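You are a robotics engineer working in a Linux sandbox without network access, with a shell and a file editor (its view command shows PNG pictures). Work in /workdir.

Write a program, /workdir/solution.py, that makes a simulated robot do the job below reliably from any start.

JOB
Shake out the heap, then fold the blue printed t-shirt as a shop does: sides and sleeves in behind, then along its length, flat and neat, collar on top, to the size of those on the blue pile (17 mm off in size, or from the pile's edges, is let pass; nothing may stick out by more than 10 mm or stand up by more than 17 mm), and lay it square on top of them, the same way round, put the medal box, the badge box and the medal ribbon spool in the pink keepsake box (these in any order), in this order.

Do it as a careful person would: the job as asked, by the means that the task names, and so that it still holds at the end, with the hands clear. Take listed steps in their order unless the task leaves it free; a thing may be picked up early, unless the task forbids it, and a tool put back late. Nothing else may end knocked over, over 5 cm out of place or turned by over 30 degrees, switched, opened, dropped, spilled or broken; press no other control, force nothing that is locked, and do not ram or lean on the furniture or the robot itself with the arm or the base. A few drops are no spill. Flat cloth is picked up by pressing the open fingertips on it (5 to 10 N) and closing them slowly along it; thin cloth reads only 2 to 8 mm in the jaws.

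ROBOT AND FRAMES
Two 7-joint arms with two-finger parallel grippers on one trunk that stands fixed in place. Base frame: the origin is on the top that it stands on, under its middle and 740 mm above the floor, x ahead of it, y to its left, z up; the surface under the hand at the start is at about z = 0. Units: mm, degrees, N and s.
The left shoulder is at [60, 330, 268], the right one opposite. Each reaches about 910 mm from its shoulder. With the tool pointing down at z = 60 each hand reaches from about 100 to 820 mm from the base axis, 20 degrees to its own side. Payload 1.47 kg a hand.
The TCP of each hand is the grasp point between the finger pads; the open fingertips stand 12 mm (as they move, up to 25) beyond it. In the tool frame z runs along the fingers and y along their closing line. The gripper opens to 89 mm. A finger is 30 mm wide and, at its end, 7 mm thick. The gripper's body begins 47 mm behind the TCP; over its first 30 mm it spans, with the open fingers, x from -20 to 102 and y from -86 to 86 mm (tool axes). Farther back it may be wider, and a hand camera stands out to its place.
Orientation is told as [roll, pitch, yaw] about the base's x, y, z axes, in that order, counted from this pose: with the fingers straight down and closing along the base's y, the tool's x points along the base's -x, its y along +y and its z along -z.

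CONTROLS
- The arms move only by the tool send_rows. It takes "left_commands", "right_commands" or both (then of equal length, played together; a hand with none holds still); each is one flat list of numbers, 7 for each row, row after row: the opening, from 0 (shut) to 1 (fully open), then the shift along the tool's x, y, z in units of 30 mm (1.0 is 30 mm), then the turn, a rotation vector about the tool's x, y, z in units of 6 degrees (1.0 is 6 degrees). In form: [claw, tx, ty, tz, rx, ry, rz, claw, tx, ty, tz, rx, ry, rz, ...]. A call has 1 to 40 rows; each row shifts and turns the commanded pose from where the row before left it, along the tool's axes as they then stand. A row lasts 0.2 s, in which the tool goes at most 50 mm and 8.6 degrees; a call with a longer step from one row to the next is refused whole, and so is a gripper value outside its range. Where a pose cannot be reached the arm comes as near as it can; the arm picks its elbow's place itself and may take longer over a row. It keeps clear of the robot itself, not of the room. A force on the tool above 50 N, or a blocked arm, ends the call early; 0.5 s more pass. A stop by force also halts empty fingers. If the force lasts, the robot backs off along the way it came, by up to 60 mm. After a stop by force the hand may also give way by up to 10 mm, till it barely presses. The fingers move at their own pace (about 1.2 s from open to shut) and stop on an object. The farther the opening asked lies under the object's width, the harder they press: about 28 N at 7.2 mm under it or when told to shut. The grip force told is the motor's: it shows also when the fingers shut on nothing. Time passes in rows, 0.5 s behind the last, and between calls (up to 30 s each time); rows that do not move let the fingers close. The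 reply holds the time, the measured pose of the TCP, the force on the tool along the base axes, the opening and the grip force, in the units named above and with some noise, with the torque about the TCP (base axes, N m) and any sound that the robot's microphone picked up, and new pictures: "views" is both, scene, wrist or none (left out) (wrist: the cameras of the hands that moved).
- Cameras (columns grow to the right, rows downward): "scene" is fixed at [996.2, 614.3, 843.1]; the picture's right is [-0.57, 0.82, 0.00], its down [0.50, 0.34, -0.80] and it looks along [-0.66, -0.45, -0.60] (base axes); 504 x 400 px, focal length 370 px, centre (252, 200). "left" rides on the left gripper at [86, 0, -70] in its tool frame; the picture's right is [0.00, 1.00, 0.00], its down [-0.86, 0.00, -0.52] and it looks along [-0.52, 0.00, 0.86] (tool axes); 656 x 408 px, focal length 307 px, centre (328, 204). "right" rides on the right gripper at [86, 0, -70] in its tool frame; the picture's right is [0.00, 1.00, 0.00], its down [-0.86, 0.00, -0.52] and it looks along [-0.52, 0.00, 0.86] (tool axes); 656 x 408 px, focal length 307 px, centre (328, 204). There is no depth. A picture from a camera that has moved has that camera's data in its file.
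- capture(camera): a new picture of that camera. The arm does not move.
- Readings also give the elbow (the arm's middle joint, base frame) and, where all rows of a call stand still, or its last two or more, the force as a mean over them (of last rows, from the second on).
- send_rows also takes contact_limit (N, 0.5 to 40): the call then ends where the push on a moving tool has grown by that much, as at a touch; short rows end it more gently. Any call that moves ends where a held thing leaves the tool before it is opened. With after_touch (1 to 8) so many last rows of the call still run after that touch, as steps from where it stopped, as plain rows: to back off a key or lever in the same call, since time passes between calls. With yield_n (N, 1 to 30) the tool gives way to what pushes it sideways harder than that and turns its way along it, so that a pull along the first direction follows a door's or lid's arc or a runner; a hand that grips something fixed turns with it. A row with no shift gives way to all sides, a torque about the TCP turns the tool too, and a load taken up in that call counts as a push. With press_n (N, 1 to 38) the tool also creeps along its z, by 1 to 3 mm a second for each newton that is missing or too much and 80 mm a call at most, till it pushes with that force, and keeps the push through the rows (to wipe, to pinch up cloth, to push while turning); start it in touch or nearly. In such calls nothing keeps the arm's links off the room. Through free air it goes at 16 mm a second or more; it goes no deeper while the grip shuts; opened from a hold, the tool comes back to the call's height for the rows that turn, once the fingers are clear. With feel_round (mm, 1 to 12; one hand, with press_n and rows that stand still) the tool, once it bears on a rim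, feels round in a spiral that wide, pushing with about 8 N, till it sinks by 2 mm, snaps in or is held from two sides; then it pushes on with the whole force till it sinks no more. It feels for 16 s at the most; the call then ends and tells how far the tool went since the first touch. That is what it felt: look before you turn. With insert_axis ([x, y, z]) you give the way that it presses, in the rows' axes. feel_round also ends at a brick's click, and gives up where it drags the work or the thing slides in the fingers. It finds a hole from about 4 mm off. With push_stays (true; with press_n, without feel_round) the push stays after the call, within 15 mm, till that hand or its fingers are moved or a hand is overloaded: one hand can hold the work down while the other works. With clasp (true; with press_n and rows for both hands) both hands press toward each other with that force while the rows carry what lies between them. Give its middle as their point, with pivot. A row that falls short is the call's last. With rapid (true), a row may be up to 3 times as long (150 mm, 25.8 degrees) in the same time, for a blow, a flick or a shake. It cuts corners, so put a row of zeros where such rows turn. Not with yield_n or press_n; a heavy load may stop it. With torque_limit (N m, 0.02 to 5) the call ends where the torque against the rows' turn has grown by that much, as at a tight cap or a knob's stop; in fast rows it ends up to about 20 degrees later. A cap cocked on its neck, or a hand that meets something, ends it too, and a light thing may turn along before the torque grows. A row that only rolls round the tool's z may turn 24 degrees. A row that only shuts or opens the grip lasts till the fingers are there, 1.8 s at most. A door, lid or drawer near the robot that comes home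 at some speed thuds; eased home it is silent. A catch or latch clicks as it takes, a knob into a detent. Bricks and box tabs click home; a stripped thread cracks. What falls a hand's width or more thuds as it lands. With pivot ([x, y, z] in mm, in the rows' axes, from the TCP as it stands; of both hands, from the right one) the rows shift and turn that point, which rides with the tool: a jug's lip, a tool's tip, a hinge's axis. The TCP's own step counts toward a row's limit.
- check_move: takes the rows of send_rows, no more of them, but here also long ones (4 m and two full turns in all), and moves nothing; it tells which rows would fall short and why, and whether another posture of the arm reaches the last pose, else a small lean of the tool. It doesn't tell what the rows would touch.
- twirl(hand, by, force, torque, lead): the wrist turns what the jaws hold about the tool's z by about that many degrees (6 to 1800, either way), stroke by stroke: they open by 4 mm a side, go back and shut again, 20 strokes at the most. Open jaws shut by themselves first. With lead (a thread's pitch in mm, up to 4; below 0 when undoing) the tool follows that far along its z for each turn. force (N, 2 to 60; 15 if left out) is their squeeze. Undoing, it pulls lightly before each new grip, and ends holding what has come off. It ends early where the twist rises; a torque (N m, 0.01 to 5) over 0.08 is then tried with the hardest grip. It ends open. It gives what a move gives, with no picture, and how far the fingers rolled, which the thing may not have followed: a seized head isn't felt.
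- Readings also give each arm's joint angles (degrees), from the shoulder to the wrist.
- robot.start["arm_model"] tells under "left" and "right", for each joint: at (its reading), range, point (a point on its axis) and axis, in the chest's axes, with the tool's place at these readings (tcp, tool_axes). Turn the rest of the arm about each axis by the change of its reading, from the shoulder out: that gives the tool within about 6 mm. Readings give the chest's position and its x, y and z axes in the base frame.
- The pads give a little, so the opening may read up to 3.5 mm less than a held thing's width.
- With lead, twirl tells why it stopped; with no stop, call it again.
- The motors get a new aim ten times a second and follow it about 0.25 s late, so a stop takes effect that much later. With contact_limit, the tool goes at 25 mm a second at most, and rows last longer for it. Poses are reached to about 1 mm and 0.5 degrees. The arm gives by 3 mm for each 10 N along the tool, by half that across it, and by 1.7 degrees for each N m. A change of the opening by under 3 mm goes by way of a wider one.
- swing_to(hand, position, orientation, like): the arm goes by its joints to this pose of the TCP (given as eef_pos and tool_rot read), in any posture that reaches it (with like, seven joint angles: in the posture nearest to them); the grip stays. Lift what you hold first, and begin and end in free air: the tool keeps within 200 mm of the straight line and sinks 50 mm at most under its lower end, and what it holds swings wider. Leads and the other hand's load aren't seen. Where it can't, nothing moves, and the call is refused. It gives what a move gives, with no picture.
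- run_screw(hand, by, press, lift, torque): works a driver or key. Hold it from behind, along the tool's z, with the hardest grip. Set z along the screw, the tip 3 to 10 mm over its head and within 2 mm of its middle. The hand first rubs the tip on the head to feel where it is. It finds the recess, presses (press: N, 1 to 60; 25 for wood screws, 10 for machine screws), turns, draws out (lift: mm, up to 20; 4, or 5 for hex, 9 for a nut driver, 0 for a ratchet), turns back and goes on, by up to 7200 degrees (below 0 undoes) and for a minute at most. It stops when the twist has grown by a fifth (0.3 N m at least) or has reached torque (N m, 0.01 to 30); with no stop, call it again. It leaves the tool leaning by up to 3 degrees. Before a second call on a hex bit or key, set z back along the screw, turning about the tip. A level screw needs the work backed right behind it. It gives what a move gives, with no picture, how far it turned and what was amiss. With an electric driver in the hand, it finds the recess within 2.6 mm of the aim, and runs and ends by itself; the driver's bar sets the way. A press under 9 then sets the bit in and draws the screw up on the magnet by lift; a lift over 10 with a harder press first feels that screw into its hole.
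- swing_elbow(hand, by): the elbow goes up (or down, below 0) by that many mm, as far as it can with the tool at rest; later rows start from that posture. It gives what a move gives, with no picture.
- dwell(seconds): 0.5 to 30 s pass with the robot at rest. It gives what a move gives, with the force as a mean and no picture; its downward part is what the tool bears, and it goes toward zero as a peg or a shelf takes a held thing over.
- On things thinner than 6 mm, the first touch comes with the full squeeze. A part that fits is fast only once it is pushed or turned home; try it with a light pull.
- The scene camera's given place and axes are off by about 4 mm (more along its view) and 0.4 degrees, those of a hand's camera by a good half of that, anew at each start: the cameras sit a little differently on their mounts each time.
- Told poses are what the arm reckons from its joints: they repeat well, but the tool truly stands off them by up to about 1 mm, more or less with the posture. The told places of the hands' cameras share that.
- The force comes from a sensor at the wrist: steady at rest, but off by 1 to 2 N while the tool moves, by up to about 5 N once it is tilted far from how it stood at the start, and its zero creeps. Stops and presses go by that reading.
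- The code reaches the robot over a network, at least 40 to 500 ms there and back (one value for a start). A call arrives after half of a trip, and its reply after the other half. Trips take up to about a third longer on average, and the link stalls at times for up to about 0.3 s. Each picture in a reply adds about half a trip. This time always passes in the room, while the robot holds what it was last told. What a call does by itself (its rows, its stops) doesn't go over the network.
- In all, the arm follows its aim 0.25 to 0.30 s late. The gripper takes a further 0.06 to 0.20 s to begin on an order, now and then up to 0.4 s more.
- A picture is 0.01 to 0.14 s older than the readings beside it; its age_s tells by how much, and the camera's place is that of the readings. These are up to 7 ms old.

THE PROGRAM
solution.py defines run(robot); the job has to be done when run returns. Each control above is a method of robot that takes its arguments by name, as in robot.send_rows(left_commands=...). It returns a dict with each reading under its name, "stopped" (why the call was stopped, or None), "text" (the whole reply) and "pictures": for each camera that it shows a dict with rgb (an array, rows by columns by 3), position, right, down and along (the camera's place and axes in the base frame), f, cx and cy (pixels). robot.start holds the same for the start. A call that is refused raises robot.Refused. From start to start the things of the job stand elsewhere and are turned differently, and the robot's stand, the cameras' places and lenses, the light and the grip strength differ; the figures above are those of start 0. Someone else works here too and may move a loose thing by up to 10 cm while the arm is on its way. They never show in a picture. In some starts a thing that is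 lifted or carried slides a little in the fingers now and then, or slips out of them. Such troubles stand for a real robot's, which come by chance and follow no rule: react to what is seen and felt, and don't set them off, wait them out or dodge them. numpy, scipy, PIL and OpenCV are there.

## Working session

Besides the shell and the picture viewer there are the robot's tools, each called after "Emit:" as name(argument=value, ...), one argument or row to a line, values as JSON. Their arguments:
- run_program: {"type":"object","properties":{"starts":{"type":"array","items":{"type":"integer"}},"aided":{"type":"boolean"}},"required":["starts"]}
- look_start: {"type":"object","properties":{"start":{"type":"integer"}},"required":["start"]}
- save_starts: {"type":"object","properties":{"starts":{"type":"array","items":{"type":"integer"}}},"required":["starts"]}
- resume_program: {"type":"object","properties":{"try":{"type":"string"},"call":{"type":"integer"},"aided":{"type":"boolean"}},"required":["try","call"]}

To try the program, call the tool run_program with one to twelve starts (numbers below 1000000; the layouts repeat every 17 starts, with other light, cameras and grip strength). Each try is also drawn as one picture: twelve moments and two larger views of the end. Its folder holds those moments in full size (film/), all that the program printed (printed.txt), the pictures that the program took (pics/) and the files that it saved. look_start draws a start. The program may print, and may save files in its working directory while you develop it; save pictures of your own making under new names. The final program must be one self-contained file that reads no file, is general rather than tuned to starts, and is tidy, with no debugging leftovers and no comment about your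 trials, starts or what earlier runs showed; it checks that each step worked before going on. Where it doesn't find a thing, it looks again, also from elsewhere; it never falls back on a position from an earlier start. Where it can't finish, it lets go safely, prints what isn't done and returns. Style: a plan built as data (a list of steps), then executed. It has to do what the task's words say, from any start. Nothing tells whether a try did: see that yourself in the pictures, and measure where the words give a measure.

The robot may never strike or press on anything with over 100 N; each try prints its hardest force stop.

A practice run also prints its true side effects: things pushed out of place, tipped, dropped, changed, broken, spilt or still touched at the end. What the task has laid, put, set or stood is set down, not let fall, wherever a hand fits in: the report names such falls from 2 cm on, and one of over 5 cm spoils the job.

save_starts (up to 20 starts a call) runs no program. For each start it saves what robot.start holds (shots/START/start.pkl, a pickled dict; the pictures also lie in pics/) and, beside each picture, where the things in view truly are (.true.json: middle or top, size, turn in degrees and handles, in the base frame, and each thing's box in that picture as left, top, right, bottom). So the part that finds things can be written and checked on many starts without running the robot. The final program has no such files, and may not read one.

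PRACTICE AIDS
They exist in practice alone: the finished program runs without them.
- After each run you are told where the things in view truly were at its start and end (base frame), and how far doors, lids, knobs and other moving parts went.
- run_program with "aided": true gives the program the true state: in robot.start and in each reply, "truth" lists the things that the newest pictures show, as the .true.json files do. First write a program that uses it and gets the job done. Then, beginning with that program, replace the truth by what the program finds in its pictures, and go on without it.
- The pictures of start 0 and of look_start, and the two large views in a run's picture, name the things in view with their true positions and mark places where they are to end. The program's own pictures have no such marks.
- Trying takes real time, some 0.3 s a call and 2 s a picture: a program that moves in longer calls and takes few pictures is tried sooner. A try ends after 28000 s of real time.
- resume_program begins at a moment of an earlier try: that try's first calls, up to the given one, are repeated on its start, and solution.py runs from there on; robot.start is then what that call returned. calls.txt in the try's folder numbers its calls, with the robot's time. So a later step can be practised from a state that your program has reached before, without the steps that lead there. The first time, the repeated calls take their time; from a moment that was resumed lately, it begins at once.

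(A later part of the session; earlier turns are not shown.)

View /workdir/runs/028_start214/pics/000_scene.png

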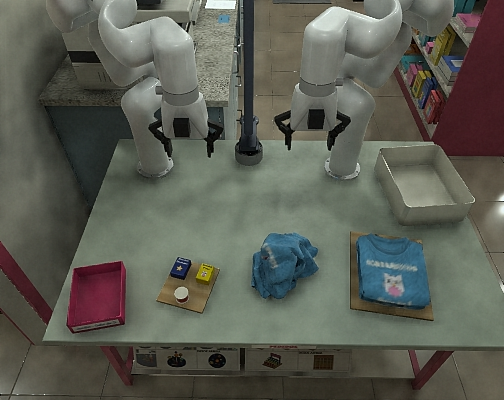

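```bash
cd /workdir; wc src/*.py; cat build.sh; cat dev/full.py; cat src/a_rig.py
```

```text
  322  1867 14891 src/a_rig.py
  160  1092  8151 src/b_see.py
  245  1730 13482 src/c_shirt.py
  219  1302 11401 src/d_job.py
  350  2547 21255 src/e_open.py
  197  1437 11963 src/f_fold.py
   75   375  3392 src/g_plan.py
  134   725  5974 src/z_dev.py
 1702 11075 90509 total
#!/bin/sh
# build.sh [dev script]: with no argument the final program
cd /workdir
if [ $# -eq 0 ]; then cat src/[a-g]_*.py > solution.py; else cat src/[a-g]_*.py src/z_dev.py "$@" > solution.py; fi
python3 -m py_compile solution.py

LIMIT = [3300]
if START % 2: SLEEVE_OUT = SLEEVE_FOLDABLE + 2
log("SLEEVE_OUT", SLEEVE_OUT)
def _budget(job, *a, **k):
    if time.time() - T0 > LIMIT[0]: raise Exception("wall budget used up")
hook(Job, "hang_from", before=_budget); hook(Job, "hang_by_tip", before=_budget)
hook(Job, "take_off_pile", before=lambda job: LIMIT.__setitem__(0, 0))
def _logged(step):
    def action(job, *a):
        log("STEP", step.name, "call", SPY.n, "t", SPY.t); step.action(job, *a)
    return step._replace(action=action)
PLAN[:] = [_logged(s) for s in PLAN]
run = guarded(run)
"""Shake out a t-shirt, fold it and lay it on the pile, then put three keepsakes in their box.

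Places on the table are complex numbers, x + iy in mm of the base frame. Directions are complex numbers of length 1.
"""
from collections import namedtuple
from contextlib import suppress
from itertools import permutations

import cv2
import numpy as np
from scipy import ndimage as ndi
from scipy.optimize import least_squares
from scipy.spatial import cKDTree
from scipy.spatial.transform import Rotation


class Trouble(Exception):
    """A move or a step did not come out as meant."""


class OutOfReach(Trouble):
    """An arm could not follow its rows."""


def turn(degrees):
    return np.exp(1j * np.radians(degrees))


def heading(z):
    return np.angle(z, deg=True)


def unit(z):
    return z / (np.abs(z) + 1e-9)


def wrap(angle, period=360.0):
    return (angle + period / 2) % period - period / 2


def xy(z):
    return np.stack([np.real(z), np.imag(z)], -1)


def xyz(z, height):
    return np.stack(np.broadcast_arrays(np.real(z), np.imag(z), height), -1).astype(float)


# ---------------------------------------------------------------- arms

HANDS = ("left", "right")
SIDE = {"left": 1, "right": -1}
OTHER = {"left": "right", "right": "left"}
SHOULDER = {"left": 60 + 330j, "right": 60 - 330j}
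SHOULDER_Z = 268.0
FINGER = 25.0                   # from the TCP to the tips of nearly shut fingers
STROKE = 89.0
WRIST_BACK, WRIST_IN, UPPER_ARM, FOREARM = 247.0, 76.0, 297.0, 351.0
NEAREST, FARTHEST = 262.0, 615.0
WRIST_TURN = 160.0
DOWN = np.diag([-1.0, 1.0, -1.0])

Pace = namedtuple("Pace", "mm degrees")
SLOW, STEADY, BRISK, SHAKE = Pace(20, 8), Pace(45, 8), Pace(80, 17), Pace(148, 24)


class Pose(namedtuple("Pose", "at z spin lean gap")):
    """Fingertips at (at, z), the camera on side `spin`, the fingers leaning by `lean` degrees, `gap` mm apart."""

    def axes(self):
        tilt = Rotation.from_rotvec(np.radians([np.imag(self.lean), -np.real(self.lean), 0]))
        return (tilt * Rotation.from_euler("z", 180 + self.spin, degrees=True)).as_matrix() @ DOWN

    def tcp(self):
        return xyz(self.at, self.z) - FINGER * self.axes()[:, 2]

    def but(self, **changes):
        return self._replace(**changes)

    def toward(self, goal, share):
        return Pose(*(a + (b - a) * share for a, b in zip(self, goal)))


def pressing(pose):
    """The pose lowered by as much as the fingertips draw back at its opening."""
    return pose.but(z=pose.z - np.interp(pose.gap, (35, 44, 62, 89), (0, 1.3, 4.3, 12.6)))


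def wrist_place(at, z, lean):
    back, tilt = WRIST_BACK + FINGER, np.radians(np.abs(lean))
    return at - back * np.sin(tilt) * unit(lean), z + back * np.cos(tilt)


def overreach(hand, at, z, lean):
    """By how many mm the wrist would be too far from its shoulder or too near to it."""
    wrist, height = wrist_place(at, z, lean)
    arm, tilt = wrist - SHOULDER[hand], np.radians(np.abs(lean))
    along = np.real(arm * np.conj(unit(lean))) * np.sin(tilt) - (height - SHOULDER_Z) * np.cos(tilt)
    across = np.sqrt(np.maximum(np.abs(arm) ** 2 + (height - SHOULDER_Z) ** 2 - along ** 2, 0))
    return np.maximum(0, np.maximum(np.hypot(along, across - WRIST_IN) - FARTHEST, NEAREST - np.abs(arm)))


def twist(hand, at, spin):
    return abs(spin - heading(at - SHOULDER[hand]))


def reach(hand, at, z, spin=0.0, gap=0.0, lean=0j):
    """The pose at this place that leans no more, beyond `lean`, than the arm's length asks for."""
    extra = np.concatenate([-np.arange(45.0), np.arange(80.0) * unit(at - SHOULDER[hand])])
    return Pose(at, z, spin, lean + extra[np.argmin(10 * overreach(hand, at, z, lean + extra) + np.abs(extra))], gap)


def moved(hand, pose, by=0j, up=0.0):
    return reach(hand, pose.at + by, pose.z + up, pose.spin, pose.gap, pose.lean)


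def slanted(hand, at, z, way, roll, pitch):
    """The pose whose shut pads stay square to `way`, as near to this roll to the left and this pitch as the arm allows."""
    rolls, pitches = np.meshgrid(roll + np.arange(-30.0, 61.0, 2.0), pitch + np.arange(-40.0, 61.0, 2.0))
    a, b = np.radians(rolls), np.radians(pitches)
    leans = way * unit(np.cos(a) * np.sin(b) + 1j * np.sin(a)) * np.degrees(np.arccos(np.cos(a) * np.cos(b)))
    k = np.argmin(3 * np.maximum(overreach(hand, at, z, leans), 8) + np.abs(rolls - roll) + 0.4 * np.abs(pitches - pitch))
    spin = heading(way) + 90 * SIDE[hand] + 2 * np.degrees(np.arctan(np.tan(a.flat[k] / 2) * np.tan(b.flat[k] / 2)))
    return Pose(at, z, spin, leans.flat[k], 0.0)


def stances(hand, at, z, closing, gap, slack=0, pitch=0.0):
    """(cost, pose) for the ways to stand with both fingertips level, closing within `slack` degrees of `closing`."""
    pitches = np.arange(-40.0, 41.0, 2.0)
    found = []
    for off in range(-slack, slack + 1, 15):
        for spin in wrap(heading(closing) + 90 + off, 180) + np.array([-180, 0, 180]):
            costs = 10 * overreach(hand, at, z, pitches * turn(spin)) + np.abs(pitches - pitch)
            k = np.argmin(costs)
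            if costs[k] < 60 and twist(hand, at, spin) < WRIST_TURN:
                found.append((costs[k] + 0.7 * abs(off) + 0.02 * abs(spin), Pose(at, z, spin, pitches[k] * turn(spin), gap)))
    return sorted(found, key=lambda way: way[0])


def hull(hand, pose):
    """Centres and radii of balls that cover an arm."""
    R, tcp, shoulder = pose.axes(), pose.tcp(), xyz(SHOULDER[hand], SHOULDER_Z)
    head = tcp - WRIST_BACK * R[:, 2]
    inward = np.cross(np.cross(R[:, 2], shoulder - head), R[:, 2])
    wrist = head + WRIST_IN * inward / np.linalg.norm(inward)
    span = np.linalg.norm(wrist - shoulder)
    way = (wrist - shoulder) / span
    up = np.cross(np.cross(way, (0, 0, 1)), way)
    along = (UPPER_ARM ** 2 - FOREARM ** 2 + span ** 2) / (2 * span)
    elbow = shoulder + along * way + np.sqrt(max(0, UPPER_ARM ** 2 - along ** 2)) * up / np.linalg.norm(up)
    housing, half = shoulder + (45, -55 * SIDE[hand], 82), 40 + 0.18 * pose.gap
    rods = [(tcp + R @ (0, -pose.gap / 2, 10), tcp + R @ (0, pose.gap / 2, 10), 18, 2),
            (tcp + R @ (0, -half, -55), tcp + R @ (0, half, -55), 32, 4),
            (tcp + R @ (30, 0, -70), tcp + R @ (78, 0, -70), 32, 3),
            (tcp + R @ (0, 0, -100), tcp + R @ (0, 0, -160), 46, 3),
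            (tcp + R @ (0, 0, -190), head, 54, 3), (head, wrist, 48, 3), (wrist, elbow, 32, 12),
            (elbow, shoulder, 24, 6), (housing, housing, 52, 1)]
    return (np.vstack([np.linspace(a, b, count) for a, b, _, count in rods]),
            np.concatenate([[radius] * count for _, _, radius, count in rods]))


def clearance(poses):
    (a, ra), (b, rb) = (hull(hand, poses[hand]) for hand in HANDS)
    return (np.linalg.norm(a[:, None] - b, axis=2) - ra[:, None] - rb).min()


class Arms:
    """Moves the hands through legs. A leg maps a hand to its pose at the leg's end; "rows" gives its least rows."""

    def __init__(self, robot):
        self.robot = robot
        self.reply = robot.start
        self.now = {}
        for hand in HANDS:
            self.now[hand] = self.measured(hand, -170.0 * SIDE[hand], min(STROKE, self.width(hand)))

    def width(self, hand):
        return self.reply[hand + "_gripper_width"]

    def force(self, hand):
        return np.array(self.reply[hand + "_wrist_force"])

    def measured(self, hand, spin_near, gap):
        R = Rotation.from_euler("xyz", self.reply[hand + "_tool_rot"], degrees=True).as_matrix() @ DOWN
        tip = np.array(self.reply[hand + "_eef_pos"]) + FINGER * R[:, 2]
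        lean = np.degrees(np.arccos(min(1.0, -R[2, 2]))) * unit(complex(R[0, 2], R[1, 2]))
        spun = Pose(0j, 0.0, 0.0, lean, 0.0).axes().T @ R
        spin = spin_near + wrap(-heading(complex(spun[0, 0], spun[1, 0])) - spin_near)
        return Pose(complex(*tip[:2]), tip[2], spin, lean, gap)

    def tracks(self, legs, pace):
        tracks = {hand: [self.now[hand]] for hand in HANDS if any(hand in leg for leg in legs)}
        for leg in legs:
            spans = {hand: (track[-1], leg.get(hand, track[-1])) for hand, track in tracks.items()}
            step, rows = leg.get("pace", pace), leg.get("rows", 1)
            for a, b in spans.values():
                rows = max(rows, np.linalg.norm(a.tcp() - b.tcp()) / step.mm,
                           1.03 * np.hypot(a.spin - b.spin, abs(a.lean - b.lean)) / step.degrees)
            rows = int(np.ceil(rows - 1e-6))
            for hand, (a, b) in spans.items():
                tracks[hand] += [a.toward(b, k / rows) for k in range(1, rows + 1)]
        return tracks

    @staticmethod
    def commands(tracks):
        out = {}
        for hand, track in tracks.items():
            rows = []
            for a, b in zip(track, track[1:]):
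                R = a.axes()
                rows += [np.clip(b.gap / STROKE, 0, 1), *(R.T @ (b.tcp() - a.tcp()) / 30),
                         *(Rotation.from_matrix(R.T @ b.axes()).as_rotvec(degrees=True) / 6)]
            out[hand + "_commands"] = [float(v) for v in rows]
        return out

    def apart(self, legs, margin=0.0):
        """Whether the arms keep clear of each other along these legs."""
        tracks = self.tracks([{**leg, "pace": Pace(35, 15)} for leg in legs], None)
        least = min(margin, clearance(self.now) - 2)
        return all(clearance({**self.now, **dict(zip(tracks, poses))}) > least for poses in zip(*tracks.values()))

    def can(self, legs):
        """Whether these legs can be played to their end."""
        if not self.apart(legs, 10.0):
            return False
        tracks = self.tracks([{**leg, "pace": Pace(140, 40), "rows": 1} for leg in legs], None)
        try:
            return "every row is in reach" in self.robot.check_move(**self.commands({h: t[:41] for h, t in tracks.items()}))["text"]
        except self.robot.Refused:
            return False

    def route(self, goal):
        """Legs through free air to the goal: low hands first go up, and the arms keep apart."""
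        def raised(z):
            return {hand: moved(hand, self.now[hand], up=max(0.0, z - self.now[hand].z)) for hand in goal}

        def via(place, hands=HANDS):
            return [{hand: reach(hand, place(self.now[hand].at, pose.at, SIDE[hand]), max(pose.z, 150.0), pose.spin, pose.gap)
                     for hand, pose in goal.items() if hand in hands}]

        def wider(poses):
            return [{hand: moved(hand, poses[hand], 70j * SIDE[hand]) for hand in goal}]

        def out(z):
            return [{hand: moved(hand, pose, 1j * (60 + 200 * SIDE[hand] - pose.at.imag)) for hand, pose in raised(z).items()}]

        low = any(self.now[hand].z < 130 for hand in goal)
        start = [raised(150.0)] * low
        beside = via(lambda a, b, side: complex(b.real, 60 + 230 * side))
        detours = [start, start + wider(raised(150.0)), start + wider(goal), start + wider(raised(150.0)) + wider(goal),
                   start + via(lambda a, b, side: complex(a.real, b.imag)), start + via(lambda a, b, side: complex(b.real, a.imag)),
                   [raised(85.0)] * low + out(85.0), [raised(85.0)] * low + out(85.0) + beside, wider(raised(60.0))]
        detours += [start + [{hand: goal[hand]}] for hand in goal]
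        for margin in (10.0, 0.0):
            for detour in detours:
                if self.apart(detour + [goal], margin):
                    return detour + [goal]
        return start + [goal]

    def move(self, *legs, pace=STEADY, views=None, **options):
        """Plays the legs. Returns whether a contact_limit ended them; any other early end is a Trouble."""
        if not self.apart(legs):
            raise Trouble("the arms would meet")
        tracks = self.tracks(legs, pace)
        count = len(next(iter(tracks.values()))) - 1
        if any(leg.get("pace", pace).mm > 50 for leg in legs):
            options["rapid"] = True
        for first in range(0, count, 40):
            part = {hand: track[first:first + 41] for hand, track in tracks.items()}
            if views and first + 40 >= count:
                options["views"] = views
            try:
                self.reply = self.robot.send_rows(**self.commands(part), **options)
            except self.robot.Refused as refusal:
                raise Trouble(f"a move was refused: {refusal}")
            stopped, short = self.reply["stopped"], "out of reach" in self.reply["text"]
            for hand, track in part.items():
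                self.now[hand] = track[-1]
                here = self.reply[hand + "_eef_pos"]
                if stopped or short or np.linalg.norm(track[-1].tcp() - here) > 25:
                    last = min(track[:0:-1], key=lambda pose: np.linalg.norm(pose.tcp() - here))
                    self.now[hand] = self.measured(hand, last.spin, last.gap)
            if stopped:
                if "contact_limit" in options and "change" in stopped:
                    return True
                raise Trouble(stopped)
            if short:
                raise OutOfReach("a pose was out of reach")
        return False

    def unwind(self, hand, beyond):
        """Gives a raised, empty arm its plain posture again if its joints have wound up by more than this."""
        pose, joints = self.now[hand], self.reply[hand + "_joint angles"]
        if pose.z > 130 and pose.gap > 0 and max(abs(joints[2]), abs(joints[4])) > beyond:
            bearing = heading(pose.at - SHOULDER[hand])
            plain = [-SIDE[hand] * bearing, -20, 0, 115, 0, 85, SIDE[hand] * (pose.spin - bearing)]
            orientation = Rotation.from_matrix(pose.axes() @ DOWN).as_euler("xyz", degrees=True)
            with suppress(self.robot.Refused):
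                self.reply = self.robot.swing_to(hand=hand, position=pose.tcp().tolist(), orientation=orientation.tolist(),
                                                 like=[float(angle) for angle in plain])

    def travel(self, legs_from_here, views=None):
        """Plays legs that begin in free air. If a joint runs out, the arms are unwound and try once more."""
        try:
            self.move(*legs_from_here(), pace=BRISK, views=views)
        except OutOfReach:
            for hand in HANDS:
                self.unwind(hand, 30)
            self.move(*legs_from_here(), pace=BRISK, views=views)

    def go_to(self, goal, *further, views=None):
        self.travel(lambda: self.route(goal) + list(further), views)

    def take_bearings(self, hand):
        self.now[hand] = self.measured(hand, self.now[hand].spin, self.now[hand].gap)

    def shifted(self, hands, by=0j, up=0.0, **changes):
        return {hand: self.now[hand].but(at=self.now[hand].at + by, z=self.now[hand].z + up, **changes) for hand in hands}

    def pictures(self):
        return {name: {key: np.asarray(value) for key, value in picture.items()} for name, picture in self.reply["pictures"].items()}
```

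```bash
cd /workdir; cat src/f_fold.py src/g_plan.py
```

```text
    # ------------------------------------------------------------ folding

    def arch(self, spots, inward, line, end_z):
        """Legs that carry pinched cloth over a fold line, which goes through the place `line`, and let it go."""
        legs = []
        for angle in np.linspace(0, np.pi, 9)[1:]:
            leg = {}
            for hand, pose in spots.items():
                radius = ((line - pose.at) / inward).real
                z = max(pose.z + 12, ARCH * radius * np.sin(angle) + end_z * angle / np.pi)
                leg[hand] = reach(hand, pose.at + inward * radius * (1 - np.cos(angle)), z, pose.spin, 0.0,
                                  pose.lean - inward * FOLD_LEAN * angle / np.pi)
            legs.append(leg)
        return legs + self.release_legs(legs[-1], 0.6 * inward, 20.0)

    def carry_over(self, held, inward, line, end_z):
        legs = self.arch(held, inward, line, end_z)
        self.arms.move(*legs[:-3], pace=Pace(30, 8))
        if not all(self.holds(hand) for hand in held):
            raise Trouble("the cloth slipped from a hand")
        self.arms.move(*legs[-3:])

    def fold_side(self, hand):
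        """Folds in the side, with its sleeve, that lies toward this hand."""
        cloth = self.look()
        lie = self.lie = cloth.follow(self.lie, (np.abs(RIM.real) < 85) | ~np.isin(np.sign(RIM.real), self.folded))
        if lie.score < 300:
            raise Trouble("the shirt no longer lies flat")
        side = SIDE[hand] * np.sign(lie.way.imag)
        inward, line = -side * lie.way, lie.place(side * FOLD_LINE)
        spots = self.side_hold(cloth, lie, side, (18.0, 8.0), lambda spots: self.arch(spots, inward, line, 14.0))
        self.pinch(spots, shift=inward, lift=12.0)
        held = self.arms.shifted(HANDS, up=-12.0)
        sleeve = min(HANDS, key=lambda hand: lie.own(held[hand].at).imag)
        droop = np.clip(lie.own(held[sleeve].at).imag - SLEEVE_TIP.imag, 0, 18)
        held[sleeve] = held[sleeve].but(at=held[sleeve].at - 1j * lie.way * droop)
        self.carry_over(held, inward, line, 14.0)
        self.folded.append(side)

    def measure(self, cloth, way, length, slack):
        """Takes the folded shirt as a block that points about this way from its collar, and checks its size and edges."""
        self.packet = cloth.block(way)
        beyond = self.packet.distance(cloth.line).max()
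        if max(abs(self.packet.length - length), abs(self.packet.width - PILE_SIZE[1]), beyond) > slack:
            raise Trouble(f"the folded shirt is {self.packet.length:.0f} by {self.packet.width:.0f} mm, and {beyond:.0f} mm stick out")
        return self.packet

    def end_pinch(self, hand, at, closing, gap):
        """The pose that pinches here with the camera on the hand's own side."""
        ways = [pose for _, pose in self.pinch_poses(hand, at, closing, 0, gap, self.floor(at))]
        if not ways:
            raise Trouble("the shirt's end cannot be pinched")
        return min(ways, key=lambda pose: abs(pose.spin - 90 * SIDE[hand]))

    def fold_length(self):
        """Folds the hem up to the shoulders."""
        strip = self.measure(self.look(8.0), 1j * self.lie.way, HEM_CORNER.imag, 30)
        leftward = 1j * strip.way * np.sign(strip.way.real)
        spots = {}
        for hand in HANDS:
            outward = SIDE[hand] * leftward
            pose = self.end_pinch(hand, strip.at + strip.way * (strip.length / 2 - 12) + 64 * outward, strip.way, PINCH_GAP)
            spots[hand] = pose.but(lean=pose.lean - 6 * outward, z=pose.z + 1)
        self.pinch(spots, shift=-strip.way, lift=12.0)
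        self.carry_over(self.arms.shifted(HANDS, up=-12.0), -strip.way, strip.at + strip.way * (LENGTH_LINE - strip.length / 2), 24.0)

    # ------------------------------------------------------------ onto the pile

    def slide(self, first, last, push):
        """Presses the open fingertips of the left hand on the cloth, and slides and turns it from one pose to the other."""
        arms = self.arms
        self.touch_down({"left": pressing(first)})
        arms.move({"rows": 4}, {"left": pressing(last), "rows": 3}, {"rows": 2}, pace=Pace(12, 7), press_n=push)
        arms.move(arms.shifted(["left"], up=90), {"rows": 2})
        arms.take_bearings("left")

    def turn_round(self):
        """Turns the folded shirt on the table till it lies the other way round than the pile, as it is laid over onto it."""
        way = self.packet.way
        for _ in range(4):
            cloth = self.look(10.0)
            packet = self.measure(cloth, way, PILE_SIZE[0], 30)
            swing = heading(-self.pile.way / packet.way)
            if abs(swing) < 32 and abs(packet.way.imag) < 0.4:
                return cloth
            swing = 1.05 * heading(-1 / packet.way)
            spin = min(wrap(heading(packet.way), 90) + np.arange(-180, 181, 90),
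                       key=lambda spin: max(twist("left", packet.at, spin), twist("left", TURNING_PLACE, spin + swing)))
            self.slide(reach("left", packet.at, 12.0, spin, STROKE), reach("left", TURNING_PLACE, 12.0, spin + swing, STROKE), 5.0)
            way = -1
        raise Trouble("the folded shirt would not be turned")

    def take_corners(self):
        """Pinches all layers at both corners of the open end: the outer fingers stand on the table and come to the inner."""
        for deeper in (0.0, 1.0, 2.0):
            cloth = self.turn_round()
            packet, spots, out = self.packet, {}, -self.packet.way
            own = (cloth.line - packet.at) / out
            depth = min(80.0, max(cloth.hem_step(packet, CORNER_HOLD * side) for side in (1, -1)) + HEM_HOLD + 4 * deeper)
            for hand in HANDS:
                across = CORNER_HOLD * SIDE[hand]
                edge = np.median(own.real[(own.real > 0) & (np.abs(own.imag - across) < 14)]) - 3
                gap = np.clip(edge - packet.length / 2 + depth, 40, 84)
                pose = self.end_pinch(hand, packet.at + out * complex(edge - gap / 2, across), out, gap)
                spots[hand] = pose.but(lean=out * complex(-np.degrees(5 / gap), CORNER_LEAN[hand]),
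                                       z=self.floor(pose.at) + 2.5 - deeper + abs(CORNER_LEAN[hand]) / 5)
            self.pinch(spots, shift=-out, lift=20.0)
            if min(self.arms.width(hand) for hand in HANDS) > ALL_LAYERS or deeper == 2:
                return
            self.arms.move(*self.collar_release(self.arms.shifted(HANDS, up=-10.0), out))

    def collar_release(self, poses, onward):
        return [{**{hand: pose.but(at=pose.at + by * onward, z=pose.z + up, gap=30.0) for hand, pose in poses.items()}, "rows": rows}
                for by, up, rows in ((14, 0, 3), (64, 0, 3), (76, 8, 1), (80, 80, 1))]

    def stack_legs(self, held):
        """The ways up from the table, along it, over to the pile, through a little swing and down onto the pile."""
        pile, packet = self.pile, self.packet
        middle, out = (held["left"].at + held["right"].at) / 2, -packet.way
        hang = packet.length / 2 + ((middle - packet.at) / out).real
        high = hang + 35

        def pair(at, z, way, pitch):
            return {hand: slanted(hand, at + (pose.at - middle) * way / out, z, way, CORNER_LEAN[hand], pitch) for hand, pose in held.items()}

        places = pile.at + pile.way * np.arange(100, 45, -1)
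        right = places + (held["right"].at - middle) * pile.way / out
        far = places[np.argmin(np.maximum(np.abs(right - SHOULDER["right"]), LONGEST_REACH))]
        lift = [pair(middle - out * hang * back, z, out, 0.0) for back, z in ((0.12, 0.5 * hang), (0.45, 0.9 * hang), (0.5, high))]
        trail = [pair(complex(x, TURNING_PLACE.imag), z, 1, pitch)
                 for x, z, pitch in ((640, high, 20.0), (615, 0.8 * hang, 25.0), (500, 0.4 * hang, 30.0), (400, 35.0, 30.0), (350, 25.0, 20.0))]
        lifted, ready = complex(440, TURNING_PLACE.imag), far - 110 * pile.way
        carry = [pair(lifted - back, z, 1, 30.0) for back, z in ((80, 0.5 * hang), (30, hang), (0, PILE_TOP + high))]
        carry += [pair(lifted + (ready - lifted) * share, PILE_TOP + high, pile.way ** share, 30 + 10 * share) for share in (0.3, 0.6)]
        poised = pair(far, PILE_TOP + high, pile.way, 40.0)
        swing = [{hand: pose.but(at=pose.at - back * pile.way, z=PILE_TOP + z) for hand, pose in poised.items()}
                 for back, z in ((110, high), (0, high), (15, 0.78 * hang), (60, 0.62 * hang))]
        end = pile.at + pile.way * (FOLD_LANDS - hang)
        down = [pair(end + (far - end) * back, PILE_TOP + z, pile.way, pitch) for back, z, pitch in ((0.25, 45, 30.0), (0, 18, 20.0))]
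        return lift, trail, carry + [swing[0], {"rows": 4}], swing[1:], down

    def stack(self):
        """Lifts the folded shirt by its open end and trails it straight, then swings the fold out and draws it onto the pile."""
        arms = self.arms
        self.pile = self.find_pile(self.views({"left": self.pile.at - 30}, 400.0)["left"]) or self.pile
        self.take_corners()
        lift, trail, carry, swing, down = self.stack_legs(arms.shifted(HANDS))
        arms.move(*lift, *trail, *carry, pace=Pace(30, 8))
        if not all(self.holds(hand) for hand in HANDS):
            raise Trouble("the folded shirt slipped from a hand")
        self.on_pile = True
        arms.move(*[{**leg, "pace": SHAKE} for leg in swing], *down, pace=SLOW)
        arms.move(*self.collar_release(down[-1], -self.pile.way))

    def look_at_pile(self):
        self.arms.go_to({"right": self.aside("right")})
        self.relief = Relief([self.views({"left": self.pile.at - 20 + across}, 290.0)["left"] for across in (70j, -70j)], self.pile)
        return self.relief

    def on_top(self, own, height, gap=STROKE):
        """The left hand's pose at a place in the pile's own frame, its fingers closing across the pile."""
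        return reach("left", self.pile.at + self.pile.way * own, PILE_TOP + height, heading(self.pile.way), gap)

    def draw_taut(self):
        """Draws the shirt's front, where it lies slack, till the collar lies over the collars below."""
        for _ in range(3):
            letters = self.look_at_pile().letters
            off = letters - LETTERING - COLLAR_LANDS
            if off.real < 6:
                return
            self.slide(self.on_top(letters - 42, 14), self.on_top(letters - 42 - complex(off.real, np.clip(off.imag, -8, 8)), 14), 4.0)

    def pat(self, places, height, gap):
        pats = [pressing(self.on_top(own, height, gap)) for own in places]
        self.touch_down({"left": pats[0]})
        legs = [{"left": pat.but(z=pat.z + up), "rows": rows} for pat in pats for up, rows in ((36, 2), (0, 2), (0, 1), (36, 1))]
        self.arms.move(*legs[3:], {"left": pats[-1].but(z=PILE_TOP + 90)})

    def pat_flat(self):
        """Pats the shirt all over, and then where it still stands up."""
        self.pat([complex(along, across * sign) for along, sign in zip(np.linspace(92, -78, 6), (1, -1) * 3) for across in (28, -28)],
                 8.0, STROKE)
        for _ in range(3):
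            place, height = self.look_at_pile().peak()
            if height < FLAT:
                return
            middle = complex(np.clip(place.real, -70, 70), np.clip(place.imag, -50, 50))
            self.pat(middle + np.array([25 - 9j, 25 + 9j, 9j, -9j, -25 - 9j, -25 + 9j]), 6.0, 44.0)
        self.look_at_pile()

    def check_pile(self):
        (collar, fold), (right, left), (_, height) = self.relief.ends(), self.relief.sides(), self.relief.peak()
        edges = np.array([-collar, fold, left, -right]) - np.repeat(PILE_SIZE, 2) / 2
        if max(np.abs(edges).max(), np.abs(edges.reshape(2, 2).sum(1)).max()) > LEEWAY or height > HIGHEST:
            raise Trouble(f"it is {fold - collar:.0f} by {left - right:.0f} mm, {height:.0f} mm high, "
                          f"and up to {np.abs(edges).max():.0f} mm off the pile's edges")

    # ------------------------------------------------------------ starting over and ending

    def take_off_pile(self):
        """Lifts a badly laid shirt off the pile, for a fresh start."""
        arms = self.arms
        ways = self.pinch_poses("left", self.pile.at - 40j * self.pile.way, self.pile.way, 45, 60.0, PILE_TOP + 2)
        spot = min(ways, key=lambda way: way[0])[1]
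        self.pinch({"left": spot})
        arms.move({"left": reach("left", spot.at, 520.0, spot.spin)}, {"left": reach("left", complex(540, LANE), 520.0, spot.spin)})
        self.put_down()

    def shake_out(self):
        if self.on_pile:
            self.on_pile = False
            self.take_off_pile()
        self.open_out()

    def check_box(self):
        picture = self.find_box()
        for name in KEEPSAKES:
            thing = self.spot(name, picture) or self.search(name)
            if self.box.distance(thing.at) > 0:
                self.put_in_box(name)

    def withdraw(self):
        self.arms.go_to({hand: self.aside(hand) for hand in HANDS})

    def let_go_safely(self):
        for action in (self.release_keepsake if self.arms.width("right") > 15 else self.put_down, self.put_down, self.withdraw):
            try:
                action()
            except Trouble as trouble:
                print(f"letting go: {trouble}")


# A step that fails is followed by the step `back_to`, or else by itself, `tries` times at the most. If it still fails,
# the job ends there, unless the later steps can do without it.
Step = namedtuple("Step", "name action arguments back_to tries needed", defaults=((), None, 3, True))
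SHAKE_OUT = "shake the shirt out and lay it flat"
PLAN = [
    Step("find the pile and the keepsake box", Job.survey),
    *[Step(f"stand the {name} out of the shirt's way", Job.set_aside, (name,)) for name in KEEPSAKES],
    Step(SHAKE_OUT, Job.shake_out, tries=2),
    Step("fold one side in", Job.fold_side, ("left",), SHAKE_OUT),
    Step("fold the other side in", Job.fold_side, ("right",), SHAKE_OUT),
    Step("fold the shirt along its length", Job.fold_length, (), SHAKE_OUT),
    Step("lay the shirt on the pile", Job.stack, (), SHAKE_OUT),
    Step("draw its front taut", Job.draw_taut, (), SHAKE_OUT),
    Step("pat it flat", Job.pat_flat, (), SHAKE_OUT),
    Step("have it lie flat and square on the pile", Job.check_pile, (), SHAKE_OUT, needed=False),
    *[Step(f"put the {name} in the keepsake box", Job.put_in_box, (name,)) for name in KEEPSAKES],
    Step("see that all three lie in the box", Job.check_box),
    Step("draw the hands back", Job.withdraw),
]


def run(robot):
    job, names = Job(robot), [step.name for step in PLAN]
    failures, undone, index = dict.fromkeys(names, 0), [], 0
    while index < len(PLAN):
        step = PLAN[index]
        try:
            step.action(job, *step.arguments)
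            index += 1
        except Trouble as trouble:
            print(f"could not {step.name}: {trouble}")
            job.let_go_safely()
            failures[step.name] += 1
            if failures[step.name] < step.tries:
                index = names.index(step.back_to or step.name)
            else:
                following = len(PLAN) if step.needed else index + 1
                undone, index = undone + names[index:following], following
    print("Not done: " + "; ".join(undone) if undone else "The job is done.")
```

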